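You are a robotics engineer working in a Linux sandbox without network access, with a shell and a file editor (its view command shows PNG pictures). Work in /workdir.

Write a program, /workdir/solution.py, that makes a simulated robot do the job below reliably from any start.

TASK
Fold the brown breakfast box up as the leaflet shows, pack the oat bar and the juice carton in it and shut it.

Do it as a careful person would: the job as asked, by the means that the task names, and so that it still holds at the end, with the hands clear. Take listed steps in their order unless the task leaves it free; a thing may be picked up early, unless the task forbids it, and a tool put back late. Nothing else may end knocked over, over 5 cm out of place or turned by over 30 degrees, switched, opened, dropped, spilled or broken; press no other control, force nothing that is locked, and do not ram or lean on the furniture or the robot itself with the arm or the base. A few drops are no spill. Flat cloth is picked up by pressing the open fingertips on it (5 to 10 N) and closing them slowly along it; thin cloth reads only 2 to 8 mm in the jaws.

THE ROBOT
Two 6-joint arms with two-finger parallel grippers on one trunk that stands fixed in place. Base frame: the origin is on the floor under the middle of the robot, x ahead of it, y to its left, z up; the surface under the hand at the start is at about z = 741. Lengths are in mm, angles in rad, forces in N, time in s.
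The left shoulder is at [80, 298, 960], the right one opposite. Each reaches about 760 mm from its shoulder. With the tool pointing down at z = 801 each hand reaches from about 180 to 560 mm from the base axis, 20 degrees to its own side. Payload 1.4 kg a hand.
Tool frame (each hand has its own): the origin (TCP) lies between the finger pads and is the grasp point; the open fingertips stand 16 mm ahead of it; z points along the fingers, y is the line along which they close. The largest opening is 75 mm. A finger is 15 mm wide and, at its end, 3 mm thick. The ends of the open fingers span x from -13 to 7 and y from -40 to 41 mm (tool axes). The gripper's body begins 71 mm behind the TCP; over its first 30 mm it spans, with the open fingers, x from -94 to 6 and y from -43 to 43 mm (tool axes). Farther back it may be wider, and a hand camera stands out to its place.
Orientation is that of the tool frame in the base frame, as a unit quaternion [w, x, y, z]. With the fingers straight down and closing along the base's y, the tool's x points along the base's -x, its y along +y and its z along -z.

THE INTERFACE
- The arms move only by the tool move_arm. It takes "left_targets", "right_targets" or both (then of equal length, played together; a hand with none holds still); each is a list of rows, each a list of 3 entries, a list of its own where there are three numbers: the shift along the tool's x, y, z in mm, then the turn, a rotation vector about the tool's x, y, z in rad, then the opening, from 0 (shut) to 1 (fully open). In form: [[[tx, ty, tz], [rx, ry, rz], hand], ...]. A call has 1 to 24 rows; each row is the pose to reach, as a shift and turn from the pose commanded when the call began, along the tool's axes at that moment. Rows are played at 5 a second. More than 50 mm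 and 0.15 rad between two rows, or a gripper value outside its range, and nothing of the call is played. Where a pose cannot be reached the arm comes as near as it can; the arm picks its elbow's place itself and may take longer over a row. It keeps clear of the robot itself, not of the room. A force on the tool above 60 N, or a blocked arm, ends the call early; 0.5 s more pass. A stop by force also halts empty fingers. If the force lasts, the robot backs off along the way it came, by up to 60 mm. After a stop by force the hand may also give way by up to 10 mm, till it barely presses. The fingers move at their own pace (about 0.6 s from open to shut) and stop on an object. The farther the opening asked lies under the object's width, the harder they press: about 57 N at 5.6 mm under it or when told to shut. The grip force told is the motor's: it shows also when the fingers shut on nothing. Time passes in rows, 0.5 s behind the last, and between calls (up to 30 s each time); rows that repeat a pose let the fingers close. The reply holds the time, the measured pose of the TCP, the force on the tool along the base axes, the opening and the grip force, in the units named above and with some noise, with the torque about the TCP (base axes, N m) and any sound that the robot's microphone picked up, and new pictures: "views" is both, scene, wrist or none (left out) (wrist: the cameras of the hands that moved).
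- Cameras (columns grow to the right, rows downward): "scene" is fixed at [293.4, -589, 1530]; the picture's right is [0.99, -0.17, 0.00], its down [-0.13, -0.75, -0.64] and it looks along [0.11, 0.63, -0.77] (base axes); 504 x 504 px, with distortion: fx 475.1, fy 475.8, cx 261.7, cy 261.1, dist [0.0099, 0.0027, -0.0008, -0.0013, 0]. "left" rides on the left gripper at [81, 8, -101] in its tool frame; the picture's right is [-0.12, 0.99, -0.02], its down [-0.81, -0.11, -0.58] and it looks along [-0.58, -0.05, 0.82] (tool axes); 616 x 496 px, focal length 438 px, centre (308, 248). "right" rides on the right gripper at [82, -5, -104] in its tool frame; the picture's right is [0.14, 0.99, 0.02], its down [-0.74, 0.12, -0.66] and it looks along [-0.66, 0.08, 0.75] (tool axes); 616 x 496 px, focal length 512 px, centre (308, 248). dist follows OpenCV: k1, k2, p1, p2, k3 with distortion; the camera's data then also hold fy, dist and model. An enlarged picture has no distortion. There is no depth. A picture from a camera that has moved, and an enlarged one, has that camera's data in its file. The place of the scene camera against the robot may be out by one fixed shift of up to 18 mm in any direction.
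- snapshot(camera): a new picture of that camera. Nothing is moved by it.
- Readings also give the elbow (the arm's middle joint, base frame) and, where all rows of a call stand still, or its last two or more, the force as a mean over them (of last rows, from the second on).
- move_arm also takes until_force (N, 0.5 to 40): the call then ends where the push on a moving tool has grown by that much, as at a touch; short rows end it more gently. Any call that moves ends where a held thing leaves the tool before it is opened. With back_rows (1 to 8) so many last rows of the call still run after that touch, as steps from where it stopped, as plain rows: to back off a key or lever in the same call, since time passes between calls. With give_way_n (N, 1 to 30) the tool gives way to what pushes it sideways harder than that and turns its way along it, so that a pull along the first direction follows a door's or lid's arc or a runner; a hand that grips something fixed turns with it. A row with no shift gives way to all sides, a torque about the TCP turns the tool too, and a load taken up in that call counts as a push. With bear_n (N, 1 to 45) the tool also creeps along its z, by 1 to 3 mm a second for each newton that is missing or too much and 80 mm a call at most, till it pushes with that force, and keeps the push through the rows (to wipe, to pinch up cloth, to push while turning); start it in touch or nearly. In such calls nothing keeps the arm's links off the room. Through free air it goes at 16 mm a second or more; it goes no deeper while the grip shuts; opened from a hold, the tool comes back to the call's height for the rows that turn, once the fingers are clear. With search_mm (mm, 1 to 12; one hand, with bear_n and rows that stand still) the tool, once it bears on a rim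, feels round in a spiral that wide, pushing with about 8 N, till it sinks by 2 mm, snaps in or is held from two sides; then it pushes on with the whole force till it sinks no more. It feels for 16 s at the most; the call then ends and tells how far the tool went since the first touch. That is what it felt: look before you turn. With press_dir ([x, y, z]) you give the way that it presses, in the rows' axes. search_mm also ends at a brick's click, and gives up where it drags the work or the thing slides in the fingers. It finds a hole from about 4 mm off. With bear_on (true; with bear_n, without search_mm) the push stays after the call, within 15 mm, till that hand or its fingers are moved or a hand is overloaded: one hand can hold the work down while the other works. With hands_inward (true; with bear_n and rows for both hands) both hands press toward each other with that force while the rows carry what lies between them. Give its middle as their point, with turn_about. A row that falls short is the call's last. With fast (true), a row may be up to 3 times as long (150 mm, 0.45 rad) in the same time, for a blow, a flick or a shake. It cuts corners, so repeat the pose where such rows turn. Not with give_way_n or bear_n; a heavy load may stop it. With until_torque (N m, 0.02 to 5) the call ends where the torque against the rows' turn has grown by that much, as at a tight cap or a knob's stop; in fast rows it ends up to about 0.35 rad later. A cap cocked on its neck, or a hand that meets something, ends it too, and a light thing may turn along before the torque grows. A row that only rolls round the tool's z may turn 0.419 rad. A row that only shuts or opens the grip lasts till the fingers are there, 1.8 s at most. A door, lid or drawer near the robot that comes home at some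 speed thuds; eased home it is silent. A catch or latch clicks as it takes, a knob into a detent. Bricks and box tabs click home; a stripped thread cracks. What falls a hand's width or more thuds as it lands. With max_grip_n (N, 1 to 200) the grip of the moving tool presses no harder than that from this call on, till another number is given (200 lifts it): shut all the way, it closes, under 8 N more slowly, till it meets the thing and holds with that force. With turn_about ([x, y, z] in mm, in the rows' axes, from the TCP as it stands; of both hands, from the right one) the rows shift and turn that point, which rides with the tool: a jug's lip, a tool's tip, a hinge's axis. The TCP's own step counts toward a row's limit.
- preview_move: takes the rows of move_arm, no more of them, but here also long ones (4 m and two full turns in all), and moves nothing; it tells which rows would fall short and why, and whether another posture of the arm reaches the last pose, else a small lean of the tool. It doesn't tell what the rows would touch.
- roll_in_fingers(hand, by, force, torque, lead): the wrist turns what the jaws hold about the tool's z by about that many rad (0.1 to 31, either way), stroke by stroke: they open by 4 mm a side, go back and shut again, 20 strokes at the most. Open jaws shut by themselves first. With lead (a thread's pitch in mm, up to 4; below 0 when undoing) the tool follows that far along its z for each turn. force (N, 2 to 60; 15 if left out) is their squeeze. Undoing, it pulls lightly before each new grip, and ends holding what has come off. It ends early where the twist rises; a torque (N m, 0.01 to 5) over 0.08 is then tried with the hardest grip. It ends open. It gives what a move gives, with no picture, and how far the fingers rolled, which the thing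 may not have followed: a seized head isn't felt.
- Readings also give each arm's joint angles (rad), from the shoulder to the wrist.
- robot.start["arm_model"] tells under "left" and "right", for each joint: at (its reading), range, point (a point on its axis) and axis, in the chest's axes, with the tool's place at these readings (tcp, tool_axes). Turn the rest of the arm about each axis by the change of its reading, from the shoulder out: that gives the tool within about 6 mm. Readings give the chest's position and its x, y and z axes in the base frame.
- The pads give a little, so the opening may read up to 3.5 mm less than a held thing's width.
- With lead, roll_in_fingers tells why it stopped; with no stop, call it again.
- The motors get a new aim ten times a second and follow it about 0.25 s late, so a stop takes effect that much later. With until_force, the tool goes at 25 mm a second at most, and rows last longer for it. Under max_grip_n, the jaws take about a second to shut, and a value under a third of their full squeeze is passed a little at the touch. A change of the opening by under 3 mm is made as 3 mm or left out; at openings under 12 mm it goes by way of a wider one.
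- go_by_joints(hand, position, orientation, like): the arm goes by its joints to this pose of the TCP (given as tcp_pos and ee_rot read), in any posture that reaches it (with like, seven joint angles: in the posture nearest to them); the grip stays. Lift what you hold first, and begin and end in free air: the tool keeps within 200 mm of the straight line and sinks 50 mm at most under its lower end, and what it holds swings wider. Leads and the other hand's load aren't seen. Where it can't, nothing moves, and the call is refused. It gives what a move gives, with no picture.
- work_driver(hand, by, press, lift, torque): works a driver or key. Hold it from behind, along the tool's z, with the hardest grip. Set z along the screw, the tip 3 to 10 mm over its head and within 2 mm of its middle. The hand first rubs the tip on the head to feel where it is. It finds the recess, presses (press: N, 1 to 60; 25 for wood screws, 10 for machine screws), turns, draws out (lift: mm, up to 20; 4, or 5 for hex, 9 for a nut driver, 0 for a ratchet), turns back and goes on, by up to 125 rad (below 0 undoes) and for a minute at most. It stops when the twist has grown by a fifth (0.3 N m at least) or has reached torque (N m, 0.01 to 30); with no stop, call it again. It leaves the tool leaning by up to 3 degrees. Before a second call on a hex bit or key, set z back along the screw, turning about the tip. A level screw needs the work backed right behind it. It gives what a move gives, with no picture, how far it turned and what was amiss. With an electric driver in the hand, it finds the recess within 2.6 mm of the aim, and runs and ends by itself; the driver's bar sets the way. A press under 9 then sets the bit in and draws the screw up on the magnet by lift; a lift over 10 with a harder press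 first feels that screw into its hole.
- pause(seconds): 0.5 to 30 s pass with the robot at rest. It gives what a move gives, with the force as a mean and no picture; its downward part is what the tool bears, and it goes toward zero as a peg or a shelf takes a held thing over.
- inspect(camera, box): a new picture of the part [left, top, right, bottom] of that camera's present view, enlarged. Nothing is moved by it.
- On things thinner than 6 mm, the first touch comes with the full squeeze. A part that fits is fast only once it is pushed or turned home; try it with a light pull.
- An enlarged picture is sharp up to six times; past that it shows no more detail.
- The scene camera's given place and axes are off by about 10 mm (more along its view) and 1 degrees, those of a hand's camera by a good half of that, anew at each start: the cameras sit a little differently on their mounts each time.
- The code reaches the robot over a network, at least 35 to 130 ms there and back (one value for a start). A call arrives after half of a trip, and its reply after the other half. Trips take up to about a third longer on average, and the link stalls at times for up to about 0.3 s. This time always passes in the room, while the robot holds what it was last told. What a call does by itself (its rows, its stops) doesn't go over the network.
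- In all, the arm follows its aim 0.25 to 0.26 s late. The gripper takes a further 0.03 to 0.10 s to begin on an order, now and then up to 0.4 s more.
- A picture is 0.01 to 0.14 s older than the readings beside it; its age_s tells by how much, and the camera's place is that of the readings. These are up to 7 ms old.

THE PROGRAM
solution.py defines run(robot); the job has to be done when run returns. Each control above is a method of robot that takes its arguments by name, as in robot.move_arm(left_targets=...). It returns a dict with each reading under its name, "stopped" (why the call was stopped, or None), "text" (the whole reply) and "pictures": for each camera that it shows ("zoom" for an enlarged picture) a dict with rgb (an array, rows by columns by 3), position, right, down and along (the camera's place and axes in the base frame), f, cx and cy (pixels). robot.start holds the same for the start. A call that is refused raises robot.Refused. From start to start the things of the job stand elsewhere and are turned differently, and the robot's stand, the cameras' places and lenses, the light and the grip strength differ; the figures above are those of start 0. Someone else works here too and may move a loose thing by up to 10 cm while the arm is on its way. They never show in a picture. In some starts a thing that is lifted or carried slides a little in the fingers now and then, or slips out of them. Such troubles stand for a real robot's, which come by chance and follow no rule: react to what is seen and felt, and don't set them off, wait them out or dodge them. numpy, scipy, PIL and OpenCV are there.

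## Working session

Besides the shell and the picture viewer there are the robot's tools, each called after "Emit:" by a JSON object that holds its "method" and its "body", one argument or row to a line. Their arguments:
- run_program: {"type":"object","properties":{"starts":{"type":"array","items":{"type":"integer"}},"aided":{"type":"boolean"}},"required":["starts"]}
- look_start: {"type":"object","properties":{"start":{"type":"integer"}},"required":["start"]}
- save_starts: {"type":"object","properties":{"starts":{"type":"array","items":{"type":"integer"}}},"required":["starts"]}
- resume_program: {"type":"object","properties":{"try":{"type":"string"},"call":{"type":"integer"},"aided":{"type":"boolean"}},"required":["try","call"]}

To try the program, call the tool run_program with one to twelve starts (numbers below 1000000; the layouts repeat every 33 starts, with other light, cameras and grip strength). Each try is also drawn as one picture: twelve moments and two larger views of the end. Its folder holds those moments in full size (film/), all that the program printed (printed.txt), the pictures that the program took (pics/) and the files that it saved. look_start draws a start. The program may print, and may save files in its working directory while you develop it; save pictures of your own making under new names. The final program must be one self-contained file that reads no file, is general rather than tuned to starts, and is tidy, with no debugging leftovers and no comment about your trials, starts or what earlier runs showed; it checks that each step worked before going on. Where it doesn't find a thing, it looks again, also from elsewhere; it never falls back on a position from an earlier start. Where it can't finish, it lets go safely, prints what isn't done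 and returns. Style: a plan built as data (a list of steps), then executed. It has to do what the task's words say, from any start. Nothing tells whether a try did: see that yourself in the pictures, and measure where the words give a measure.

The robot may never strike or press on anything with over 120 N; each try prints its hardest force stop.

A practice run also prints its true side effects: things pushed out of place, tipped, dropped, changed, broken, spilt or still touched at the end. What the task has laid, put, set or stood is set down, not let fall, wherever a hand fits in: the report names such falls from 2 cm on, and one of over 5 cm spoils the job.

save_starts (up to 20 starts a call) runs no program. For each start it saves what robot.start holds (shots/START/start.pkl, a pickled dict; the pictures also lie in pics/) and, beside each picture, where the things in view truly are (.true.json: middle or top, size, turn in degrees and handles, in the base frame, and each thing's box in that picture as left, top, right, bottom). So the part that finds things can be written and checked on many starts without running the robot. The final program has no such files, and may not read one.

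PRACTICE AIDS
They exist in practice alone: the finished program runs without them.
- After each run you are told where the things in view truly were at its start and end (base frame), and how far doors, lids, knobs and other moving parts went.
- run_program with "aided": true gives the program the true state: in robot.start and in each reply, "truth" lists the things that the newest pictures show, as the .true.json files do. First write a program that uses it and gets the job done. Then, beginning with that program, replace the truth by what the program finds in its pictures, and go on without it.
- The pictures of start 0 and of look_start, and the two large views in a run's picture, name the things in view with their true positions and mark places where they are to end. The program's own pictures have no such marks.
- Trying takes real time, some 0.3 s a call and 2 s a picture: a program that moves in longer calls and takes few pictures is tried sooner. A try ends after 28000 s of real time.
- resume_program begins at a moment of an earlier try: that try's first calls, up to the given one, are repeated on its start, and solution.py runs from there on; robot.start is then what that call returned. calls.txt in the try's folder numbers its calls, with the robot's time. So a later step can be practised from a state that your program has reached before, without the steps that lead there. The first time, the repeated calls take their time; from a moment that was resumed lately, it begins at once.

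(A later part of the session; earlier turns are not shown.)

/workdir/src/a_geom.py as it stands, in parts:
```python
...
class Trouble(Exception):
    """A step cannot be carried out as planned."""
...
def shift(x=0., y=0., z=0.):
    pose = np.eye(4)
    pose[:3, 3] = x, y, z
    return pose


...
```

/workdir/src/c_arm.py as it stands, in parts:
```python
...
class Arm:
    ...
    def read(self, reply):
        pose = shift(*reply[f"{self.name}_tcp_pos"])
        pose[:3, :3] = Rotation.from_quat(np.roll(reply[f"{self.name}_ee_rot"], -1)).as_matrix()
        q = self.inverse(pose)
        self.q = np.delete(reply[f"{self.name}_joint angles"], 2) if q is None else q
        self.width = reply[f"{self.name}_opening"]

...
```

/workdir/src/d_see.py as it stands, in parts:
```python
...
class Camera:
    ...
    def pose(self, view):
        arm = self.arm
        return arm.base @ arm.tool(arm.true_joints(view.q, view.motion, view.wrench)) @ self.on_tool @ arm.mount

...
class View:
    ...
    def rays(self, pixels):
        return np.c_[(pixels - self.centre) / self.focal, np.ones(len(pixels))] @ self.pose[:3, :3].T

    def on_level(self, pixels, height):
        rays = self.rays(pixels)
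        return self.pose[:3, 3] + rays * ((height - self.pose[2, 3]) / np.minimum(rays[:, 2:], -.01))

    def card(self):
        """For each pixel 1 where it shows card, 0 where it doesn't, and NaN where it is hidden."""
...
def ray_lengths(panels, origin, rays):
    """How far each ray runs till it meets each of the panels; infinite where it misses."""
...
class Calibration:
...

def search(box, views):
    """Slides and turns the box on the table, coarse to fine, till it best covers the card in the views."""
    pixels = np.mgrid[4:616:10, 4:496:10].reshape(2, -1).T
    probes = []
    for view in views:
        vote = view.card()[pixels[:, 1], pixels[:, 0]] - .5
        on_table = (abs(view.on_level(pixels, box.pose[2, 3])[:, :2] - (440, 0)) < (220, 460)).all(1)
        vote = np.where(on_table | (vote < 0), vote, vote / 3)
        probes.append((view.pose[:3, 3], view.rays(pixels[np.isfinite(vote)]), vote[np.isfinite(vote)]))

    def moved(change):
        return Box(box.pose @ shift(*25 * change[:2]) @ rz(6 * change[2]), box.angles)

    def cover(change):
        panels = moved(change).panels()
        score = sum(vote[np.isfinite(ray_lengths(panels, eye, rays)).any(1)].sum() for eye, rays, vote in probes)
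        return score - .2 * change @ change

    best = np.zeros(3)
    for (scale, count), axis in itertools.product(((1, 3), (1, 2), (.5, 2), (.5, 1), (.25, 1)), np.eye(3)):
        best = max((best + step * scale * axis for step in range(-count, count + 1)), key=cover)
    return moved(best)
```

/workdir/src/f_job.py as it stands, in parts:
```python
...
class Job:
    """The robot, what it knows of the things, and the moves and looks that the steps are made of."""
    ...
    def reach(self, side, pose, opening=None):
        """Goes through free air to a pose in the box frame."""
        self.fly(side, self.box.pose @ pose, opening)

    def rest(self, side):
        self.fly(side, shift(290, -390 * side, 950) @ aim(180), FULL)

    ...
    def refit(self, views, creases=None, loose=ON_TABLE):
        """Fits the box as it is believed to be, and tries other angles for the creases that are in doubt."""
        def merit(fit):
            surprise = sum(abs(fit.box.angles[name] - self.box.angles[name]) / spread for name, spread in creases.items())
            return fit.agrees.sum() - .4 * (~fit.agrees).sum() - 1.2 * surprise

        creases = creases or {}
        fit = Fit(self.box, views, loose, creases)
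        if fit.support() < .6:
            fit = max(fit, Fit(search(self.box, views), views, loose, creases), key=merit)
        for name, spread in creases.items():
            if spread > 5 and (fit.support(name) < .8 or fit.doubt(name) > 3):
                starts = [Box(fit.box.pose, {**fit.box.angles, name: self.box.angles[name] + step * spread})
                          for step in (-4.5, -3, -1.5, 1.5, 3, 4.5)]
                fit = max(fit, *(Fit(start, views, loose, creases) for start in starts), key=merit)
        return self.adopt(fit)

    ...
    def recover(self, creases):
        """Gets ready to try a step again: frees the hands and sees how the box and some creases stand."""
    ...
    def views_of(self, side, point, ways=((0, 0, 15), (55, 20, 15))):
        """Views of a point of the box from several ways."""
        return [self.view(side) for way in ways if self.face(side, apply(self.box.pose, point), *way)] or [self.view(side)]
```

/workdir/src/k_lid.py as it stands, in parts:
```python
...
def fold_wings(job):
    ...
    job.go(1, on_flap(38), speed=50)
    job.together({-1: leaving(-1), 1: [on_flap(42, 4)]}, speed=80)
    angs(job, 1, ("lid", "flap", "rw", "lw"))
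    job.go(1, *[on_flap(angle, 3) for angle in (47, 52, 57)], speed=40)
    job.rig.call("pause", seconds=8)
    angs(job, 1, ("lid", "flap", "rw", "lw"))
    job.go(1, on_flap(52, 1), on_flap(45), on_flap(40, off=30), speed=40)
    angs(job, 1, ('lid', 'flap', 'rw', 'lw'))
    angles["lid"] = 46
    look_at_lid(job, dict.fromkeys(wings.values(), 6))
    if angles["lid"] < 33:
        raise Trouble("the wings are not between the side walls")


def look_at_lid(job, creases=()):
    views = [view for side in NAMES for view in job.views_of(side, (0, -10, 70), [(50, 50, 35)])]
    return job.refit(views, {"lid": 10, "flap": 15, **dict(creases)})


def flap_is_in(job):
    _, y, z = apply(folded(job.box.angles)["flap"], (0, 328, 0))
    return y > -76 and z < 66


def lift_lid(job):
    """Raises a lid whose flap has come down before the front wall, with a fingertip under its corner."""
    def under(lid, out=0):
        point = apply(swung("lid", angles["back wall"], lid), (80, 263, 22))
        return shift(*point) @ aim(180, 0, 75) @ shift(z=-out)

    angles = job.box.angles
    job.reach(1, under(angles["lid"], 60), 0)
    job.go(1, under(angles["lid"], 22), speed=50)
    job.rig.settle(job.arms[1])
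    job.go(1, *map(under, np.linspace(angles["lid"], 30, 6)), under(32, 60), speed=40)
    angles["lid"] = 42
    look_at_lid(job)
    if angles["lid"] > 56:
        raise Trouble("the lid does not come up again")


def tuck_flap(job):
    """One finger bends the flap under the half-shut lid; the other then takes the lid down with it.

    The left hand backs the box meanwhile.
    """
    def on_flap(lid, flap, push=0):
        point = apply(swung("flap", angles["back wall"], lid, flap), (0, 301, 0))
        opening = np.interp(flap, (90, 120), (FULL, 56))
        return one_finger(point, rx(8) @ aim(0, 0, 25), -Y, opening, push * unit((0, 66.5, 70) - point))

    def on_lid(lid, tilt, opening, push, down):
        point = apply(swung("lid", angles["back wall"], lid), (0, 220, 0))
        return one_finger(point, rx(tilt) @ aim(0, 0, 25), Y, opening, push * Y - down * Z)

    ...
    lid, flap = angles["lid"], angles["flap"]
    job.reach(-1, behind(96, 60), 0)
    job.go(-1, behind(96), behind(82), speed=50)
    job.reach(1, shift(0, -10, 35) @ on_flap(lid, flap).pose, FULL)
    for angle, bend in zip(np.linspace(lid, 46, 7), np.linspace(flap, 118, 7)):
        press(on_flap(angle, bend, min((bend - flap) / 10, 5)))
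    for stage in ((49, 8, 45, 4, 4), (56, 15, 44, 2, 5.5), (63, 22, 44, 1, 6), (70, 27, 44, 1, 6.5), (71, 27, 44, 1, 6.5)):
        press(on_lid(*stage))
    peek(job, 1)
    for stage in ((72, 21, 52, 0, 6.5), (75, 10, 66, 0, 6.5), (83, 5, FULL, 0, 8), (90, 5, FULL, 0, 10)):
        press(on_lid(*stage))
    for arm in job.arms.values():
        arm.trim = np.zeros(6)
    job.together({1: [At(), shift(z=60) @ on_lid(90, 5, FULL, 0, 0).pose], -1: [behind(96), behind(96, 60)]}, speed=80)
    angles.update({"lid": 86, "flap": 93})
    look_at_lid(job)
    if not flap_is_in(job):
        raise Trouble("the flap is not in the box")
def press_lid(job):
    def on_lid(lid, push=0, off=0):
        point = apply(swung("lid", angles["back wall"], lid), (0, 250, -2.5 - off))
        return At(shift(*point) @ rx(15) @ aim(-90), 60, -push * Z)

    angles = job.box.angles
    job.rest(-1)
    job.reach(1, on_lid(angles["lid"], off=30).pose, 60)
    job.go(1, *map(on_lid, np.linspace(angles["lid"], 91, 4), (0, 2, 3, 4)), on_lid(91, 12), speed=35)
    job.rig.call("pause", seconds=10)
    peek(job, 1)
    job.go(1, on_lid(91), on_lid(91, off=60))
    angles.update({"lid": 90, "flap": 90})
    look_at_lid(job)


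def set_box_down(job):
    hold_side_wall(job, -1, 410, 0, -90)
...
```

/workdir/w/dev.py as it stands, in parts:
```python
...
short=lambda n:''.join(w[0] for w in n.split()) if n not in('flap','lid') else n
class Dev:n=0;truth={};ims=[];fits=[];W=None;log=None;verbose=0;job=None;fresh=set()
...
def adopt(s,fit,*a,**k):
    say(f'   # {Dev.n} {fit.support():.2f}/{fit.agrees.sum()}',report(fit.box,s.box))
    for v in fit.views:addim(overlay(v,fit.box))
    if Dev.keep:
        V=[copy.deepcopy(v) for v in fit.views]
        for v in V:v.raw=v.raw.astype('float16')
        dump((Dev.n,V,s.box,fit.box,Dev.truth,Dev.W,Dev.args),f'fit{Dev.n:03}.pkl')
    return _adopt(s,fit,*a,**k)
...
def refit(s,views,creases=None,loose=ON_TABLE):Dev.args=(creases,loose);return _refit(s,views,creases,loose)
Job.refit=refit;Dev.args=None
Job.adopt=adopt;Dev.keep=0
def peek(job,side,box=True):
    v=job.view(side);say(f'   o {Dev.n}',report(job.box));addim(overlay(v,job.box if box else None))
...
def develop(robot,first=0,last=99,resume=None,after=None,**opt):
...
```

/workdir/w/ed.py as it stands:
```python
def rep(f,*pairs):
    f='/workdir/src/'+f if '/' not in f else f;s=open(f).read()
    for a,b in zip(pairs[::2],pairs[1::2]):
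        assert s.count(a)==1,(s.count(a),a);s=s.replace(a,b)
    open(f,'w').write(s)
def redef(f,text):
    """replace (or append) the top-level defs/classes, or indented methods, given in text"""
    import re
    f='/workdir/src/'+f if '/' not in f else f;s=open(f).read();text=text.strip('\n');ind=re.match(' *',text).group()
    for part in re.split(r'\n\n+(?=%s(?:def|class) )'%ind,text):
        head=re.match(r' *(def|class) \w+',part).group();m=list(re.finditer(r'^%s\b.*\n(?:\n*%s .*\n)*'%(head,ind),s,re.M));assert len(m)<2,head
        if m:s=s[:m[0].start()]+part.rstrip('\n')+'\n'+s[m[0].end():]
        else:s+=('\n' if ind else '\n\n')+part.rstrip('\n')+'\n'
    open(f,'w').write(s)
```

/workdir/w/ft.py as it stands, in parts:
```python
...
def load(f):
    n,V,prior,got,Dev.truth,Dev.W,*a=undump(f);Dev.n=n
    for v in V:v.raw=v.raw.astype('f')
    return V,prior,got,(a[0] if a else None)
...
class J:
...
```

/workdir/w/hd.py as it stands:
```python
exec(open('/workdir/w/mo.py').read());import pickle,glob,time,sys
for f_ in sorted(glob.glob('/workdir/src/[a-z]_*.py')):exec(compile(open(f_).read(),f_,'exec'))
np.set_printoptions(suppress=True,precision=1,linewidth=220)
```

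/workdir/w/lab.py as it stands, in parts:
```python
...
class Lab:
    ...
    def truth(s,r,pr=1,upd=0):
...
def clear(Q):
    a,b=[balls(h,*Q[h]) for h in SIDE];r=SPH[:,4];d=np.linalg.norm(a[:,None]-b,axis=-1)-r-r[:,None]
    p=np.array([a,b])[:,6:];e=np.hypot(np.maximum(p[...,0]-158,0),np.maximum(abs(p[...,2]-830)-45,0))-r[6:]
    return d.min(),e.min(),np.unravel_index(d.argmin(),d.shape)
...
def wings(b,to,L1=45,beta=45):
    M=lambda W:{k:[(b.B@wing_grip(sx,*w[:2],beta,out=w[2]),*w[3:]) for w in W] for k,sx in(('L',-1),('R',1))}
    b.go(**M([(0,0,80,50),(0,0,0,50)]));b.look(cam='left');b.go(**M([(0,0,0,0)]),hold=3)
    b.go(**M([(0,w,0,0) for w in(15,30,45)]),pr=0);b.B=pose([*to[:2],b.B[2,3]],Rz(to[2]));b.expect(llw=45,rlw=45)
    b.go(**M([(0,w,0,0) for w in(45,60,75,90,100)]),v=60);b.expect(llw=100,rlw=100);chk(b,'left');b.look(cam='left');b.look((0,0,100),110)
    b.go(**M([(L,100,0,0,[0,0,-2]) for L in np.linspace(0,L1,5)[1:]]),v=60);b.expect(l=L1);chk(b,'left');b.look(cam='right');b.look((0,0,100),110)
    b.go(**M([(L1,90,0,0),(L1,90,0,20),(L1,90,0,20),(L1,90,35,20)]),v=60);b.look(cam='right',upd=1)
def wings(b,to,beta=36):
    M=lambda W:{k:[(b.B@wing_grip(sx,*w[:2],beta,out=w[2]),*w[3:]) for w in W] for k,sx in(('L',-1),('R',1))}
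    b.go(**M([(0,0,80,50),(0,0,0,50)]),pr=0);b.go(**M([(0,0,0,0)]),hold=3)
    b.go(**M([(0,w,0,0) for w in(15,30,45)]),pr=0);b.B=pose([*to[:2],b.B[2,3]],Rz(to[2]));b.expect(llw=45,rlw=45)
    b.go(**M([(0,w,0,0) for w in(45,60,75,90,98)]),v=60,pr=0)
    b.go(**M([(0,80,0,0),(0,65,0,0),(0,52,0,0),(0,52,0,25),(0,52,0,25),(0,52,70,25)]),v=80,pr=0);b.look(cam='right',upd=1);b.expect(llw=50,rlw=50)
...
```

```bash
cd /workdir && w/lg '^496'
```

```text
092_start1
496 r [0 -12 129] e[-1. -2.4 -1.9] f[-1.2 7.2 -5.2] w57.4 | l [10 82 50] e[0.2 0.3 0.7] f[-2.2 -5.7 3.9] w0.0
 flap=122.4 lid=50.4 box at [-0.3 0.9 0.6] 1.4
498 r [0 -20 123] e[0.7 17.7 -2. ] f[0.4 2.6 -2. ] w44.8 | l [10 82 50] e[2.1 -2.2 2.8] f[-2.1 -4.9 2.7] w0.0
 flap=139.6 lid=41.4 box at [0.9 -0.1 0.6] 2.0
500 r [0 -26 112] e[4.1 8.7 1.2] f[-0.2 -0.3 -3.6] w43.8 | l [10 82 50] e[1.6 -6.7 1.9] f[-1.5 -1.6 1.9] w0.0
 flap=140.2 lid=47.8 box at [5.9 -7.8 0.6] 2.5
502 r [0 -30 101] e[4.6 -3.2 -1.8] f[-0.6 -0.8 -4.7] w43.8 | l [10 82 50] e[0.4 -5.9 1.9] f[-0.8 0.2 0.6] w0.0
 flap=139.3 lid=60.9 box at [5.8 -15.8 0.5] 2.0
504 r [0 -33 90] e[4.4 -2.1 1.1] f[-2. 0.8 -7.6] w44.1 | l [10 82 50] e[0.2 -1.6 1.1] f[-1. 0.1 1.1] w0.0
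 flap=139.1 lid=66.4 box at [5.8 -15.8 0.5] 2.0
506 r [0 -34 88] e[3.3 -1.5 1. ] f[-2.8 1.5 -9. ] w44.1 | l [10 82 50] e[-0.1 -0.6 1.3] f[-0.9 0.1 1. ] w0.0
 flap=139.0 lid=67.2 box at [4.9 -15.1 0.5] 1.7
 o 508 ERR [-4.5 15.2 -0.6] -1.7 lid=40(67) flap=49(139) rw=83(89)
509 r [0 -39 88] e[-0.3 1.3 -2.9] f[-2.1 -0.9 -7.1] w53.2 | l [10 82 50] e[-1.2 4.3 1.5] f[-1.1 0.3 1.6] w0.0
 flap=128.3 lid=72.1 box at [1.4 -13.3 0.6] 1.1
511 r [0 -48 87] e[-1.8 2.4 -3.2] f[-0.2 -2.5 -2.4] w66.8 | l [10 82 50] e[-0.7 3.8 1.5] f[-1.2 -0.1 1.9] w0.0
 flap=103.9 lid=76.4 box at [0.6 -13.7 0.6] 1.0
513 r [0 -56 78] e[-1.1 -2.5 -3.7] f[0.1 -1.9 -2.9] w74.9 | l [10 82 50] e[-0.5 3.7 1.2] f[-1.5 -0.6 2.4] w0.0
 flap=91.4 lid=88.2 box at [0.1 -22.6 0.5] 2.2
515 r [0 -56 68] e[-1.2 -2.1 3. ] f[-0.1 -1.5 -5.2] w74.5 | l [10 82 50] e[-0.7 3.9 1.1] f[-1.6 -1.1 2.7] w0.0
 flap=88.7 lid=90.9 box at [0.1 -22.6 0.5] 2.2
517 r [0 -56 128] e[-2.3 1.3 2.6] f[-0.7 0.7 -2.3] w74.5 | l [-37 92 87] e[0.8 0.7 -0.9] f[-0.3 -0.1 0.4] w0.0
 # 521 0.96/688 moved [-1.2 -22.4 0.5] 2.0 ERR [-0.3 -1. 0. ] -0.2 lid=87(91) flap=80(89) rw=83(89)
RETRY 521 the flap is not in the box ['tuck_flap:151']
TROUBLE 521 could not tuck the flap in ['carry_out:45']
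```

```bash
cd /workdir && python - <<'E'
exec(open('w/ed.py').read())
rep('k_lid.py',"    return y > -76 and z < 66","    return job.box.angles[\"lid\"] > 82 or y > -76 and z < 66",
"""    angles.update({"lid": 90, "flap": 90})
    look_at_lid(job)
""","""    angles.update({"lid": 90, "flap": 90})
    look_at_lid(job)
    if angles["lid"] < 83:
        raise Trouble("the lid does not stay shut")
""","""    peek(job, 1)
    job.go(1, on_lid(91), on""","""    job.go(1, on_lid(91), on""","""    peek(job, 1)
    for stage in ((72""","""    for stage in ((72""",
"""    job.rest(-1)
    job.reach(1, on_lid(angles""","""    tuck_flap(job)
    job.rest(-1)
    job.reach(1, on_lid(angles""")
E
cat > solution.py <<'E'
exec(open('/workdir/w/dev.py').read())
TRIES=1
def run(robot):develop(robot,first=22,resume=('082_start6',444),before=lambda job:job.recover(('lid','flap')))
E
```

```text
(no output)
```

Emit:
{"method": "resume_program", "body": {
  "try": "082_start6",
  "call": 444,
  "aided": true
}}

```text
start 6: the program ran to its end; ended at 1105 s after 26 calls; force stops 0; side effects: none; picture: runs/093_start6/film.png
truly, at the start (base frame, mm): brown breakfast box middle [405.0, 51.0, 734.0], turned -86.0 degrees; oat bar middle [398.0, 422.0, 742.0], turned -111.0 degrees; brown breakfast box inside top [409.0, 51.0, 735.0], turned -86.0 degrees; juice carton middle [639.0, -189.0, 748.0], turned -176.0 degrees; brown breakfast box left front ear middle [297.0, 179.0, 734.0], turned to -0.0 degrees (shut 90.0, open 0.0); brown breakfast box left outer wall middle [396.0, 194.0, 734.0], turned to 0.0 degrees (shut 90.0, open 0.0); brown breakfast box left wall top middle [393.0, 231.0, 734.0], turned to 0.0 degrees (shut 90.0, open 0.0);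 brown breakfast box left inner wall middle [391.0, 269.0, 734.0], turned to 0.0 degrees (shut 90.0, open 0.0); brown breakfast box front wall middle [304.0, 45.0, 734.0], turned to 0.0 degrees (shut 90.0, open 0.0); brown breakfast box left back ear middle [496.0, 192.0, 734.0], turned to 0.0 degrees (shut 90.0, open 0.0); brown breakfast box back wall middle [506.0, 57.0, 734.0], turned to -0.0 degrees (shut 90.0, open 0.0); brown breakfast box right inner wall middle [418.0, -167.0, 734.0], turned to 0.0 degrees (shut 90.0, open 0.0); brown breakfast box right front ear middle [314.0, -90.0, 734.0], turned to -0.0 degrees (shut 90.0, open 0.0); brown breakfast box right outer wall middle [414.0, -92.0, 734.0], turned to 0.0 degrees (shut 90.0, open 0.0); brown breakfast box right wall top middle [416.0, -130.0, 734.0], turned to 0.0 degrees (shut 90.0, open 0.0); brown breakfast box left lid wing middle [598.0, 186.0, 734.0], turned to 0.0 degrees (shut 90.0, open 0.0)
truly, at the end (base frame, mm): brown breakfast box middle [470.0, 2.0, 734.0], turned -88.0 degrees; juice carton middle [460.0, -33.0, 751.0], turned 6.0 degrees; brown breakfast box right lid wing middle [479.0, -96.0, 840.0], turned to 87.3 degrees (shut 90.0, open 0.0); brown breakfast box left lid wing middle [471.0, 101.0, 840.0], turned to 87.2 degrees (shut 90.0, open 0.0); brown breakfast box right wall top middle [474.0, -103.0, 803.0], turned to 85.8 degrees (shut 90.0, open 0.0); brown breakfast box left wall top middle [466.0, 107.0, 803.0], turned to 85.9 degrees (shut 90.0, open 0.0); brown breakfast box tuck flap middle [427.0, 1.0, 901.0], turned to 61.6 degrees (shut 90.0, open 0.0); brown breakfast box right outer wall middle [474.0, -106.0, 769.0], turned to 89.6 degrees (shut 90.0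, open 0.0); brown breakfast box right inner wall middle [474.0, -99.0, 769.0], turned to 93.6 degrees (shut 90.0, open 0.0); brown breakfast box lid middle [496.0, 3.0, 855.0], turned to 36.4 degrees (shut 90.0, open 0.0); brown breakfast box left outer wall middle [466.0, 111.0, 769.0], turned to 89.6 degrees (shut 90.0, open 0.0); brown breakfast box left inner wall middle [466.0, 104.0, 769.0], turned to 93.5 degrees (shut 90.0, open 0.0); brown breakfast box left front ear middle [430.0, 106.0, 767.0], turned to 89.6 degrees (shut 90.0, open 0.0); brown breakfast box front wall middle [404.0, 0.0, 768.0], turned to 90.9 degrees (shut 90.0, open 0.0); brown breakfast box back wall middle [536.0, 5.0, 769.0], turned to 90.9 degrees (shut 90.0, open 0.0); leaflet middle [849.0, 74.0, 865.0], turned -87.0 degrees
truly, parts that move: brown breakfast box left front ear turns from 90 (shut) to 0 (open) degrees: -0 at the start, -76.1 to 143.8 on the way, 89.6 at the end; brown breakfast box left outer wall turns from 90 (shut) to 0 (open) degrees: 0 at the start, -0.4 to 90.3 on the way, 89.6 at the end; brown breakfast box left wall top turns from 90 (shut) to 0 (open) degrees: 0 at the start, 0 to 98 on the way, 85.9 at the end; brown breakfast box left inner wall turns from 90 (shut) to 0 (open) degrees: 0 at the start, 0 to 108.8 on the way, 93.5 at the end; brown breakfast box front wall turns from 90 (shut) to 0 (open) degrees: 0 at the start, -2.1 to 161.8 on the way, 90.9 at the end; brown breakfast box left back ear turns from 90 (shut) to 0 (open) degrees: 0 at the start, -1.1 to 143 on the way, 89.6 at the end; brown breakfast box back wall turns from 90 (shut) to 0 (open) degrees: -0 at the start, -0 to 94.9 on the way, 90.9 at the end; brown breakfast box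 right inner wall turns from 90 (shut) to 0 (open) degrees: 0 at the start, 0 to 104.8 on the way, 93.6 at the end
Could not tuck the flap in (attempt 1): the lid does not come up again.
TROUBLE 470 could not tuck the flap in ['carry_out:45']
```

```bash
cd /workdir && w/lg
```

```text
093_start6
445 r [135 -16 178] e[0.3 -1.3 -0.2] f[-0. 0.1 0.1] w75.1
446 r [443 -167 966] e[3.1 -0.2 1. ] f[-0.5 0.2 -0.9] w75.1
447 l [-123 -8 198] e[1. 1.7 -0.5] f[-0.4 -0.4 0.7] w75.1
448 l [440 160 986] e[2.9 -0.8 -1.5] f[-0.8 0.6 1. ] w75.1
 # 458 0.96/1284 moved [-0.1 -0.7 -0.4] -0.1 ERR [-0.2 -1. -0.2] -0.2 rw=77(89) lw=80(89)
== 458: 22 tuck the flap in
461 r [101 -63 92] e[-1.3 -3. -0.8] f[1. -0.3 0.3] w0.0
465 r [138 -22 181] e[0.6 1.9 -1.2] f[1.2 -3.8 1.5] w0.0
 # 470 0.81/610 moved [-1.5 3.3 0.9] 0.4 ERR [0.6 -0.5 0.6] 0.0 lid=88(36) flap=77(62) rw=77(87) lw=80(87)
RETRY 470 the lid does not come up again ['tuck_flap:133', 'lift_lid:103']
TROUBLE 470 could not tuck the flap in ['carry_out:45']
```

```bash
cd /workdir && w/ov 093_6:458-470
```

```text
(no output)
```

View /workdir/w/m.png

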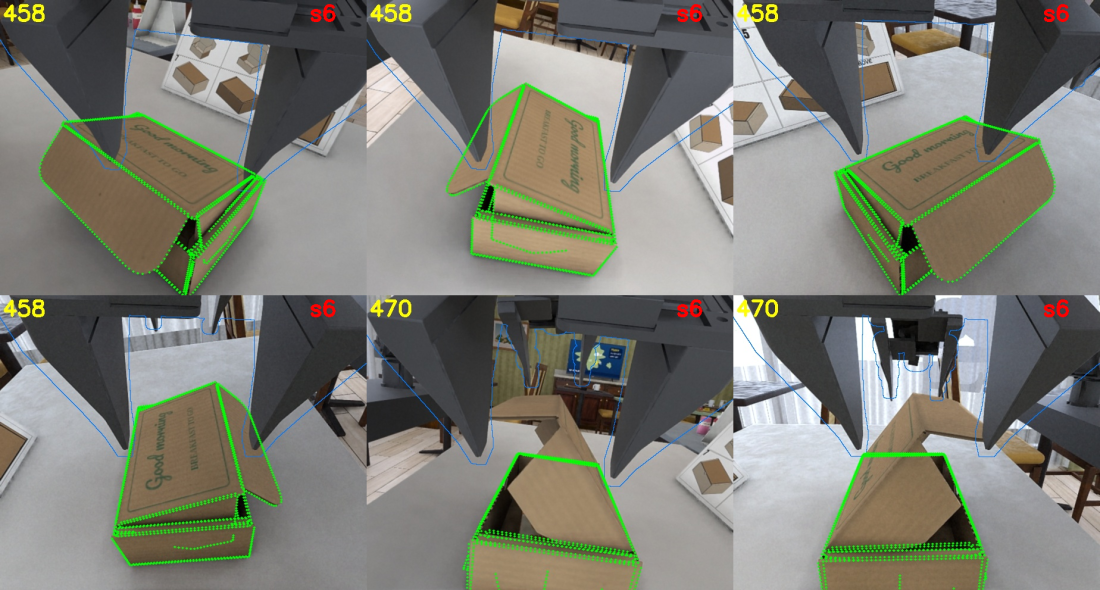

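```bash
cd /workdir && cat w/ft.py; df -h . | tail -1; du -sh runs; ls runs/*/fit*.pkl | cut -d/ -f2 | sort | uniq -c; nproc; free -g | head -2
```

```text
# offline refit of saved views
exec(open('/workdir/w/dev.py').read())
def load(f):
    n,V,prior,got,Dev.truth,Dev.W,*a=undump(f);Dev.n=n
    for v in V:v.raw=v.raw.astype('f')
    return V,prior,got,(a[0] if a else None)
def err(box,names):
    B=true_box();o=''
    if B is not None:D=inv(Dev.W@B)@box.pose;o=f"{D[:3,3]} {heading(D):.1f}"
    return o+''.join(f" {short(n)}={box.angles[n]:.0f}({Dev.truth.get(n,{}).get('now',np.nan):.0f})" for n in names)
class J:
    def __init__(s,box):s.box=box
    def adopt(s,fit):return fit
/dev/vda        252G  4.0G   78G   5% /
2.1G	runs
      1 071_start6
      6 072_start6
      6 073_start6
      3 074_start6
      2 075_start6
      1 076_start6
      5 077_start6
      5 078_start6
      7 079_start6
      1 080_start6
      2 081_start6
      2 082_start6
      2 084_start6
     16 085_start0
     15 085_start1
      1 085_start2
     12 085_start3
     14 087_start0
     28 087_start1
     11 087_start2
     12 087_start3
      3 088_start1
      3 089_start1
2
               total        used        free      shared  buff/cache   available
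Mem:               3           0           3           0           0           3
```

```bash
cd /workdir && python - <<'E'
exec(open('w/ed.py').read())
rep('/workdir/w/dev.py',"v.raw=v.raw.astype('float16')","v.raw=(v.raw-.5).clip(0,255).astype('uint8')","Dev.keep=0","Dev.keep=1")
rep('/workdir/w/ft.py',"v.raw=v.raw.astype('f')","v.raw=v.raw.astype('f')+(v.raw.dtype=='uint8')")
s=open('src/d_see.py').read()
s=s[:s.index('def search(')]+'''class Cover:
    """Scores a box by how much more card than other things it covers in some views."""

    def __init__(self, views, level):
        pixels = np.mgrid[4:616:10, 4:496:10].reshape(2, -1).T
        self.probes = []
        for view in views:
            vote = view.card()[pixels[:, 1], pixels[:, 0]] - .5
            on_table = (abs(view.on_level(pixels, level)[:, :2] - (440, 0)) < (220, 460)).all(1)
            vote = np.where(on_table | (vote < 0), vote, vote / 3)
            self.probes.append((view.pose[:3, 3], view.rays(pixels[np.isfinite(vote)]), vote[np.isfinite(vote)]))

    def score(self, box):
        panels = box.panels()
        return sum(vote[np.isfinite(ray_lengths(panels, eye, rays)).any(1)].sum() for eye, rays, vote in self.probes)

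    def search(self, box):
        """Slides and turns the box on the table, coarse to fine, till it scores best."""
        def moved(change):
            return Box(box.pose @ shift(*25 * change[:2]) @ rz(6 * change[2]), box.angles)

        best = np.zeros(3)
        for (scale, count), axis in itertools.product(((1, 3), (1, 2), (.5, 2), (.5, 1), (.25, 1)), np.eye(3)):
            best = max((best + step * scale * axis for step in range(-count, count + 1)),
                       key=lambda change: self.score(moved(change)) - .2 * change @ change)
        return moved(best)
'''
open('src/d_see.py','w').write(s)
rep('f_job.py',"return fit.agrees.sum() - .4 * (~fit.agrees).sum() - 1.2 * surprise","return WA * fit.agrees.sum() - WD * (~fit.agrees).sum() + WC * cover.score(fit.box) - 1.2 * surprise",
"        creases = creases or {}\n        fit = Fit","        creases, cover = creases or {}, Cover(views, self.level)\n        fit = Fit","search(self.box, views)","cover.search(self.box)")
rep('k_lid.py',"job.views_of(side, (0, -10, 70), [(50, 50, 35)])]","job.views_of(side, (20 * side, -10, 70))]")
E
cat > /tmp/a.py <<'E'
exec(open('/workdir/w/ft.py').read())
import functools
_F=Fit;cache={}
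def Fit(box,views,loose,creases=None):
    k=(box.pose.round(3).tobytes(),tuple(round(v,3) for v in box.angles.values()))
    if k not in cache:cache[k]=_F(box,views,loose,creases)
    return cache[k]
for f in sorted(glob.glob('runs/08[7-9]*/fit*.pkl')):
    V,prior,got,a=load(f)
    if not a or not a[0] or max(a[0].values())<=5:continue
    names=[n for n,s in a[0].items() if s>5];out=[];cache.clear()
    for WA,WD,WC in((1,.4,0),(.5,.6,1),(.3,.6,2)):
        j=J(prior);j.level=prior.pose[2,3];fit=Job.refit(j,V,*a);out.append(' '.join(f"{short(n)}{fit.box.angles[n]-Dev.truth.get(n,{}).get('now',np.nan):+.0f}" for n in names))
    print(f[5:],out if len(set(out))>1 else out[0],flush=True)
E
python /tmp/a.py
```

```text
087_start0/fit190.pkl rbe-0
087_start0/fit201.pkl bw+0
087_start0/fit215.pkl rbe-0
087_start0/fit227.pkl fw+nan rfe-0
087_start0/fit238.pkl fw+1 rfe-0
087_start0/fit249.pkl rbe+4 fw+nan
087_start0/fit260.pkl ['rfe+3 fw+nan', 'rfe+4 fw+nan', 'rfe+4 fw+nan']
087_start1/fit194.pkl rbe-0
087_start1/fit205.pkl bw-0
087_start1/fit219.pkl rbe-0
087_start1/fit232.pkl fw+0 rfe+0
087_start1/fit243.pkl fw+1 rfe+0
087_start1/fit254.pkl rbe-0 fw+1
087_start1/fit265.pkl ['rfe-60 fw+1', 'rfe-17 fw+2', 'rfe+2 fw+1']
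087_start1/fit309.pkl lbe+2 fw+1
087_start1/fit319.pkl ['lfe+1 fw+0', 'lfe+2 fw+0', 'lfe+2 fw+0']
087_start1/fit438.pkl flap+nan
087_start1/fit474.pkl ['lid+2 flap-0', 'lid+2 flap-0', 'lid+1 flap+0']
087_start2/fit186.pkl rbe+nan
087_start2/fit197.pkl bw+0
087_start2/fit210.pkl rbe+0
087_start2/fit224.pkl fw+nan rfe+0
087_start2/fit235.pkl fw+1 rfe-0
087_start2/fit246.pkl rbe+nan fw+1
087_start3/fit183.pkl rbe+0
087_start3/fit193.pkl bw-0
087_start3/fit207.pkl rbe+0
087_start3/fit219.pkl fw+1 rfe-0
087_start3/fit230.pkl fw+1 rfe-0
087_start3/fit241.pkl rbe+2 fw+1
087_start3/fit252.pkl rfe+2 fw+0
088_start1/fit482.pkl ['lid-0 flap+12 rw+1 lw+16', 'lid-1 flap+12 rw+1 lw+15', 'lid-1 flap+13 rw+2 lw+51']
089_start1/fit479.pkl lid+1 flap+0 rw-7 lw+9
```

```bash
cd /workdir && python - <<'E'
exec(open('w/ed.py').read())
rep('f_job.py',"return WA * fit.agrees.sum() - WD * (~fit.agrees).sum() + WC * cover.score(fit.box) - 1.2 * surprise","return cover.score(fit.box) + .15 * fit.agrees.sum() - .3 * (~fit.agrees).sum() - surprise")
rep('k_lid.py',"""    angles["lid"] = 46
    look_at_lid(job, dict.fromkeys(wings.values(), 6))
    if angles["lid"] < 33:
        raise Trouble("the wings are not between the side walls")
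""","""    angles["lid"] = 42
    look_at_lid(job, dict.fromkeys(wings.values(), 10))
    if angles["lid"] < 27 or min(angles[name] for name in wings.values()) < 65:
        raise Trouble("the wings are not between the side walls")
    angles.update(dict.fromkeys(wings.values(), 88))
""","np.linspace(angles[\"lid\"], 30, 6)), under(32, 60)","np.linspace(angles[\"lid\"], 34, 6)), under(36, 60)")
E
cat > solution.py <<'E'
exec(open('/workdir/w/dev.py').read())
TRIES=1
def b(job):job.box.angles['lid']=42;look_at_lid(job)
def run(robot):develop(robot,first=22,resume=('093_start6',470),before=b)
E
```

```text
(no output)
```

Emit:
{"method": "resume_program", "body": {
  "try": "093_start6",
  "call": 470,
  "aided": true
}}

```text
start 6: the program ran to its end; ended at 1209 s after 65 calls; force stops 0; side effects: none; picture: runs/094_start6/film.png
truly, at the start (base frame, mm): brown breakfast box middle [405.0, 51.0, 734.0], turned -86.0 degrees; oat bar middle [398.0, 422.0, 742.0], turned -111.0 degrees; brown breakfast box inside top [409.0, 51.0, 735.0], turned -86.0 degrees; juice carton middle [639.0, -189.0, 748.0], turned -176.0 degrees; brown breakfast box left front ear middle [297.0, 179.0, 734.0], turned to -0.0 degrees (shut 90.0, open 0.0); brown breakfast box left outer wall middle [396.0, 194.0, 734.0], turned to 0.0 degrees (shut 90.0, open 0.0); brown breakfast box left wall top middle [393.0, 231.0, 734.0], turned to 0.0 degrees (shut 90.0, open 0.0); brown breakfast box left inner wall middle [391.0, 269.0, 734.0], turned to 0.0 degrees (shut 90.0, open 0.0); brown breakfast box front wall middle [304.0, 45.0, 734.0], turned to 0.0 degrees (shut 90.0, open 0.0); brown breakfast box left back ear middle [496.0, 192.0, 734.0],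 turned to 0.0 degrees (shut 90.0, open 0.0); brown breakfast box back wall middle [506.0, 57.0, 734.0], turned to -0.0 degrees (shut 90.0, open 0.0); brown breakfast box right inner wall middle [418.0, -167.0, 734.0], turned to 0.0 degrees (shut 90.0, open 0.0); brown breakfast box right front ear middle [314.0, -90.0, 734.0], turned to -0.0 degrees (shut 90.0, open 0.0); brown breakfast box right outer wall middle [414.0, -92.0, 734.0], turned to 0.0 degrees (shut 90.0, open 0.0); brown breakfast box right wall top middle [416.0, -130.0, 734.0], turned to 0.0 degrees (shut 90.0, open 0.0); brown breakfast box left lid wing middle [598.0, 186.0, 734.0], turned to 0.0 degrees (shut 90.0, open 0.0)
truly, at the end (base frame, mm): brown breakfast box right wall top middle [468.0, -106.0, 803.0], turned to 85.8 degrees (shut 90.0, open 0.0); brown breakfast box left wall top middle [458.0, 104.0, 803.0], turned to 85.9 degrees (shut 90.0, open 0.0); brown breakfast box right lid wing middle [468.0, -98.0, 775.0], turned to 89.1 degrees (shut 90.0, open 0.0); brown breakfast box right inner wall middle [468.0, -102.0, 769.0], turned to 93.6 degrees (shut 90.0, open 0.0); brown breakfast box right outer wall middle [468.0, -109.0, 769.0], turned to 89.6 degrees (shut 90.0, open 0.0); brown breakfast box lid middle [463.0, -1.0, 801.0], turned to 90.9 degrees (shut 90.0, open 0.0); brown breakfast box left lid wing middle [458.0, 96.0, 775.0], turned to 89.1 degrees (shut 90.0, open 0.0); brown breakfast box left inner wall middle [458.0, 100.0, 769.0], turned to 93.5 degrees (shut 90.0, open 0.0); brown breakfast box left outer wall middle [457.0, 107.0, 769.0], turned to 89.6 degrees (shut 90.0, open 0.0); brown breakfast box front wall middle [396.0, -4.0, 768.0], turned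 to 89.2 degrees (shut 90.0, open 0.0); brown breakfast box tuck flap middle [399.0, -4.0, 767.0], turned to 88.7 degrees (shut 90.0, open 0.0); brown breakfast box back wall middle [529.0, 2.0, 769.0], turned to 91.1 degrees (shut 90.0, open 0.0); leaflet middle [849.0, 74.0, 865.0], turned -87.0 degrees
truly, parts that move: brown breakfast box left front ear turns from 90 (shut) to 0 (open) degrees: -0 at the start, -0 to 89.6 on the way, 89.6 at the end; brown breakfast box left outer wall turns from 90 (shut) to 0 (open) degrees: 0 at the start, 0 to 89.6 on the way, 89.6 at the end; brown breakfast box left wall top turns from 90 (shut) to 0 (open) degrees: 0 at the start, 0 to 85.9 on the way, 85.9 at the end; brown breakfast box left inner wall turns from 90 (shut) to 0 (open) degrees: 0 at the start, 0 to 93.5 on the way, 93.5 at the end; brown breakfast box front wall turns from 90 (shut) to 0 (open) degrees: 0 at the start, 0 to 91.1 on the way, 89.2 at the end; brown breakfast box left back ear turns from 90 (shut) to 0 (open) degrees: 0 at the start, 0 to 0 on the way, 0 at the end; brown breakfast box back wall turns from 90 (shut) to 0 (open) degrees: -0 at the start, -0 to 91.1 on the way, 91.1 at the end; brown breakfast box right inner wall turns from 90 (shut) to 0 (open) degrees: 0 at the start, 0 to 93.6 on the way, 93.6 at the end
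done 130s
```

```bash
cd /workdir && w/lg
```

```text
094_start6
 # 478 0.88/1363 moved [-0.5 -0.2 -0.4] -0.0 ERR [0.2 -0.9 0.3] -0.0 lid=37(36) flap=63(62) rw=77(87) lw=80(87)
== 478: 22 tuck the flap in
480 l [10 82 50] e[-0.3 2.1 3.1] f[-0. -0.2 0.4] w0.0
482 r [0 -12 173] e[0.4 1.2 -0.8] f[-0.3 0.1 -0.5] w75.1 | l [10 82 50] e[-0.1 2.4 3.2] f[-0.5 -0.6 0.7] w0.0
 flap=61.8 lid=41.7 box at [-0.6 -0.7 -0.3] 0.9
484 r [0 -14 165] e[0.1 1.2 -4.5] f[0.3 0.1 0.3] w75.1 | l [10 82 50] e[0. 1.5 1.9] f[-0.8 -1.6 1.2] w0.0
 flap=76.5 lid=44.3 box at [-0.6 -0.7 -0.3] 0.9
486 r [0 -13 156] e[-0. 0.5 -2.7] f[0.6 0.7 0.5] w75.1 | l [10 82 50] e[0.2 1.5 1.7] f[-1.2 -2.7 1.6] w0.0
 flap=84.7 lid=45.7 box at [-0.6 -0.7 -0.3] 0.9
488 r [0 -12 148] e[0.4 0. 1.7] f[0.1 2. -1.1] w75.1 | l [10 82 50] e[0. 1.3 1.7] f[-1.7 -4. 2.1] w0.0
 flap=89.3 lid=46.6 box at [-0.6 -0.7 -0.3] 0.9
490 r [0 -13 141] e[0.1 -0.1 1.7] f[0.1 2.8 -1.6] w69.1 | l [10 82 50] e[0.3 1.5 1.6] f[-2. -5.1 2.3] w0.0
 flap=103.8 lid=48.7 box at [-0.6 -0.7 -0.3] 0.9
492 r [0 -13 134] e[0.3 -0.9 4.5] f[-0.4 4.3 -3.2] w63.7 | l [10 82 50] e[0.5 1.3 1.5] f[-2.5 -6.4 2.8] w0.0
 flap=113.1 lid=49.6 box at [-0.6 -0.7 -0.3] 0.9
494 r [0 -12 129] e[0.4 -3.1 -0.6] f[-0.6 5.3 -3.8] w57.8 | l [10 82 50] e[0.3 0.9 1.4] f[-2.8 -7. 3.2] w0.0
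 flap=125.8 lid=52.8 box at [-0.6 -0.7 -0.3] 0.9
496 r [0 -21 123] e[0.8 1. -7.1] f[0.3 3.5 -2.4] w45.1 | l [10 82 50] e[0.2 -0.5 1.5] f[-2.8 -6.6 2.9] w0.0
 flap=129.6 lid=54.1 box at [-0.4 -0.9 -0.3] 0.9
498 r [0 -26 112] e[-0.1 -0. -4.6] f[0.9 0.5 -2.5] w42.9 | l [10 82 50] e[0.7 -3.1 2.5] f[-2.4 -3.8 2.5] w0.0
 flap=131.6 lid=59.2 box at [0.1 -2.7 -0.3] 1.3
500 r [0 -30 101] e[2.9 -4.1 -4.2] f[0.5 -0.1 -3.4] w43.2 | l [10 82 50] e[-1.4 -7.4 0.5] f[-1.3 -1.6 2.1] w0.0
 flap=130.8 lid=66.6 box at [2.9 -7.6 -0.3] 0.6
502 r [0 -34 90] e[3.3 -3.3 -3.4] f[0.6 -0.6 -3.4] w43.2 | l [10 82 50] e[-1.4 -7.2 0.4] f[-0.5 -0.6 1.6] w0.0
 flap=130.6 lid=73.3 box at [2.9 -7.6 -0.3] 0.6
504 r [0 -34 88] e[3.2 -3. -2.9] f[0.7 -1. -2.3] w43.2 | l [10 82 50] e[-0.4 -4.7 1. ] f[-0.2 -0.1 1.1] w0.0
 flap=130.6 lid=73.5 box at [2.9 -7.6 -0.3] 0.6
506 r [0 -39 87] e[4.4 1. -1.6] f[-0.4 -1.3 -2.8] w50.5 | l [10 82 50] e[3. 5.7 6.4] f[-1. -0.3 0.8] w0.0
 flap=118.1 lid=73.6 box at [3. -6.4 -0.3] 0.6
508 r [0 -49 87] e[3. 4.5 -1.5] f[-0.5 -1.6 -1.6] w66.4 | l [10 82 50] e[2.8 6.1 6.2] f[-1.3 -0.7 0.5] w0.0
 flap=101.1 lid=75.8 box at [3. -6.6 -0.3] 0.6
510 r [0 -56 78] e[1.5 6.8 2.1] f[-0.8 -2. -2.8] w74.8 | l [10 82 50] e[2.7 6.2 6.1] f[-1.6 -1.2 -0.1] w0.0
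 flap=97.3 lid=81.5 box at [3. -6.8 -0.3] 0.8
512 r [0 -56 67] e[2. 5.2 1.3] f[-0.3 -3.1 -2.6] w74.8 | l [10 82 50] e[1.1 2.3 3.8] f[-1.5 -1.2 -0.1] w0.0
 flap=88.7 lid=90.9 box at [3. -6.8 -0.3] 0.8
514 r [0 -56 127] e[0.4 5.4 3.5] f[-0.6 -0.2 -1.8] w74.5 | l [-37 92 87] e[-0.8 2. 1.6] f[0. -0.4 0.1] w0.0
 # 522 0.97/1775 moved [2.8 -7.9 1.1] 0.7 ERR [-0.1 -1.1 1.5] -0.0 lid=84(91) flap=88(89) rw=77(89) lw=80(89)
== 522: 23 press the lid shut
525 r [0 -50 69] e[2.5 -4.7 -1.3] f[-0. 0.3 -10.6] w59.4
527 r [0 -53 129] e[-7.6 5.6 9.5] f[0.8 -0.5 -1.3] w59.4
 # 535 0.97/1790 moved [0.1 -0.2 0.1] -0.1 ERR [-0. -1.3 1.5] -0.1 lid=84(91) rw=77(89) lw=80(89)
== 535: end
done 130s
```

```bash
cd /workdir && python - <<'E'
exec(open('w/ed.py').read())
rep('k_lid.py','["lid"] > 82','["lid"] > 80','["lid"] < 83','["lid"] <= 80')
E
cat > solution.py <<'E'
exec(open('/workdir/w/dev.py').read())
TRIES=1
def run(robot):develop(robot,first=11,last=16,resume=('087_start0',260))
E
```

```text
(no output)
```

Emit:
{"method": "resume_program", "body": {
  "try": "087_start0",
  "call": 260,
  "aided": true
}}

```text
start 0: the program ran to its end; ended at 668 s after 9 calls; force stops 0; side effects: togo back is still touched; togo left back ear is still touched; togo right inner is still touched; picture: runs/095_start0/film.png
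truly, at the start (base frame, mm): brown breakfast box middle [417.0, 68.0, 742.0], turned -146.0 degrees; oat bar middle [366.0, -306.0, 750.0], turned 132.0 degrees; brown breakfast box inside top [420.0, 65.0, 744.0], turned -146.0 degrees; juice carton middle [366.0, 344.0, 756.0], turned 84.0 degrees; brown breakfast box right back ear middle [361.0, -90.0, 742.0], turned to 0.0 degrees (shut 90.0, open 0.0); brown breakfast box right outer wall middle [299.0, -11.0, 742.0], turned to 0.0 degrees (shut 90.0, open 0.0); brown breakfast box right wall top middle [267.0, -32.0, 742.0], turned to 0.0 degrees (shut 90.0, open 0.0); brown breakfast box right inner wall middle [236.0, -53.0, 742.0], turned to 0.0 degrees (shut 90.0, open 0.0); brown breakfast box front wall middle [361.0, 152.0, 742.0], turned to 0.0 degrees (shut 90.0, open 0.0); brown breakfast box left front ear middle [474.0, 226.0, 742.0], turned to -0.0 degrees (shut 90.0, open 0.0); brown breakfast box right lid wing middle [427.0, -168.0, 742.0], turned to 0.0 degrees (shut 90.0, open 0.0); brown breakfast box back wall middle [474.0, -16.0, 742.0], turned to -0.0 degrees (shut 90.0, open 0.0); brown breakfast box right front ear middle [250.0, 76.0, 742.0], turned to -0.0 degrees (shut 90.0, open 0.0); brown breakfast box left outer wall middle [536.0, 148.0, 742.0], turned to 0.0 degrees (shut 90.0, open 0.0); brown breakfast box lid middle [529.0, -99.0, 742.0], turned to 0.0 degrees (shut 90.0, open 0.0); brown breakfast box left wall top middle [568.0, 169.0, 742.0], turned to 0.0 degrees (shut 90.0, open 0.0)
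truly, at the end (base frame, mm): brown breakfast box middle [480.0, -15.0, 742.0], turned -85.0 degrees; oat bar middle [581.0, -343.0, 750.0], turned 176.0 degrees; brown breakfast box inside top [484.0, -14.0, 744.0], turned -85.0 degrees; juice carton middle [588.0, 327.0, 756.0], turned 93.0 degrees; brown breakfast box right inner wall middle [485.0, -80.0, 811.0], turned to 5.4 degrees (shut 90.0, open 0.0); brown breakfast box right wall top middle [489.0, -118.0, 811.0], turned to 84.9 degrees (shut 90.0, open 0.0); brown breakfast box left back ear middle [537.0, 126.0, 775.0], turned to -0.8 degrees (shut 90.0, open 0.0); brown breakfast box right outer wall middle [489.0, -122.0, 777.0], turned to 91.1 degrees (shut 90.0, open 0.0); brown breakfast box left lid wing middle [547.0, 115.0, 877.0], turned to 0.0 degrees (shut 90.0, open 0.0); brown breakfast box right lid wing middle [568.0, -130.0, 877.0], turned to 0.0 degrees (shut 90.0, open 0.0); brown breakfast box right front ear middle [448.0, -118.0, 778.0], turned to 98.3 degrees (shut 90.0, open 0.0); brown breakfast box left outer wall middle [467.0, 128.0, 743.0], turned to 0.6 degrees (shut 90.0, open 0.0); brown breakfast box back wall middle [549.0, -8.0, 777.0], turned to 84.9 degrees (shut 90.0, open 0.0); brown breakfast box lid middle [558.0, -8.0, 876.0], turned to -0.1 degrees (shut 90.0, open 0.0); brown breakfast box left wall top middle [464.0, 166.0, 743.0], turned to 1.2 degrees (shut 90.0, open 0.0); brown breakfast box front wall middle [410.0, -21.0, 776.0], turned to 83.9 degrees (shut 90.0, open 0.0)
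truly, parts that move: brown breakfast box right back ear turns from 90 (shut) to 0 (open) degrees: 0 at the start, 0 to 146.5 on the way, 101 at the end; brown breakfast box right outer wall turns from 90 (shut) to 0 (open) degrees: 0 at the start, -1.1 to 91.2 on the way, 91.1 at the end; brown breakfast box right wall top turns from 90 (shut) to 0 (open) degrees: 0 at the start, 0 to 84.9 on the way, 84.9 at the end; brown breakfast box right inner wall turns from 90 (shut) to 0 (open) degrees: 0 at the start, 0 to 9.6 on the way, 5.4 at the end; brown breakfast box front wall turns from 90 (shut) to 0 (open) degrees: 0 at the start, -0.3 to 148.1 on the way, 83.9 at the end; brown breakfast box left front ear turns from 90 (shut) to 0 (open) degrees: -0 at the start, -25 to 1.3 on the way, -9.8 at the end; brown breakfast box right lid wing turns from 90 (shut) to 0 (open) degrees: 0 at the start, 0 to 0 on the way, 0 at the end; brown breakfast box back wall turns from 90 (shut) to 0 (open) degrees: -0 at the start, -0 to 97.2 on the way, 84.9 at the end
Could not roll the right side wall over its ears (attempt 1): the inner wall does not roll in.
TROUBLE 269 could not roll the right side wall over its ears ['carry_out:45']
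```

```bash
cd /workdir && w/lg
```

```text
095_start0
== 260: 11 roll the right side wall over its ears
262 l [-94 72 59] e[-2.1 2.1 5.8] f[0.8 0.1 -0.8] w2.4 | r [268 0 10] e[-2.1 -8.6 -7.8] f[0.3 1.1 1.2] w0.0
263 r [232 0 10] e[-1. -2.8 -0.5] f[-0. 0.6 -0. ] w0.0
264 l [-86 72 57] e[-1.8 1.7 0.5] f[0.4 -0.1 -6.7] w2.4 | r [225 0 30] e[2.5 -0.7 -4.2] f[-0.5 0.2 0.7] w0.0
265 r [100 15 117] e[-1.9 -1.2 1.7] f[-1.3 0.2 -1. ] w0.0
266 r [81 15 58] e[-8.1 15.1 18.3] f[-2. 0.9 -8.3] w52.1
 bw=85.0 riw=5.8 row=91.1 rwt=75.5 box at [-3. 3.5 -3.3] 0.8
268 r [90 15 33] e[-10.9 26.1 37.2] f[-2.3 2.4 -9.2] w33.6
 bw=84.9 riw=5.4 row=91.1 rwt=84.9 box at [-2.2 5.3 -3.4] 1.6
RETRY 269 the inner wall does not roll in ['roll_side_wall:71']
TROUBLE 269 could not roll the right side wall over its ears ['carry_out:45']
```

```bash
cd /workdir && for s in 0 1 3; do RUN=087_start$s w/lg '9 fold the right back' '12 take' | grep -E '#|bw=|start|RETRY'; done; RUN=087_start1 w/lg '13 fold' '16 pack' | grep -E '#|bw='; w/ov 087_0:260 087_3:252
```

```text
087_start0
 # 249 0.96/465 moved [-1.2 -6.5 1.6] 0.4 ERR [-0.6 -1.1 -0.2] 0.2 t1 bw=85(85) rbe=90(86)
 # 260 0.95/470 moved [-0.4 -0.9 0.6] -0.2 ERR [0.1 -0.7 0.4] 0.2 t1 fw=83 rfe=88(85) rbe=90(86)
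RETRY 266 the inner wall does not roll in ['roll_side_wall:66']
087_start1
 # 254 0.84/660 moved [-1.6 -4.3 2.2] 0.2 ERR [0.7 -1.8 1. ] -0.4 t1 bw=86(86) rbe=83(83)
 # 265 0.79/617 moved [-0.3 -0.4 1.5] -0.2 ERR [1.1 -1.6 1.4] -0.2 t2 fw=87(85) rfe=144(84)
 # 283 0.79/613 moved [3.4 -2.4 -1.2] 0.2 ERR [1.9 -1.2 3.3] -0.5 rfe=90(90) rbe=90 row=90(90)
087_start3
 # 241 0.94/527 moved [-2.3 -2.2 0.9] 0.2 ERR [-0.7 0.3 1. ] 0.2 t1 bw=86(86) rbe=87(84)
 # 252 0.93/528 moved [-1.2 -0.2 0. ] -0.3 ERR [-0.6 0.4 1. ] 0.2 t1 fw=85(84) rfe=87(85)
RETRY 258 the inner wall does not roll in ['roll_side_wall:66']
 # 309 0.87/593 moved [-0.3 0.2 0.2] 0.5 ERR [-0.1 -0. 0.1] -0.1 lbe=86(84)
 # 319 0.85/561 moved [0.5 1.4 0.3] -0.3 ERR [0.3 -0.2 0.5] 0.0 lfe=89(88)
 # 334 0.86/562 moved [-0.6 -0.5 0.2] -0.9 ERR [-0.4 -0.6 0.6] -0.3 low=90(90)
```

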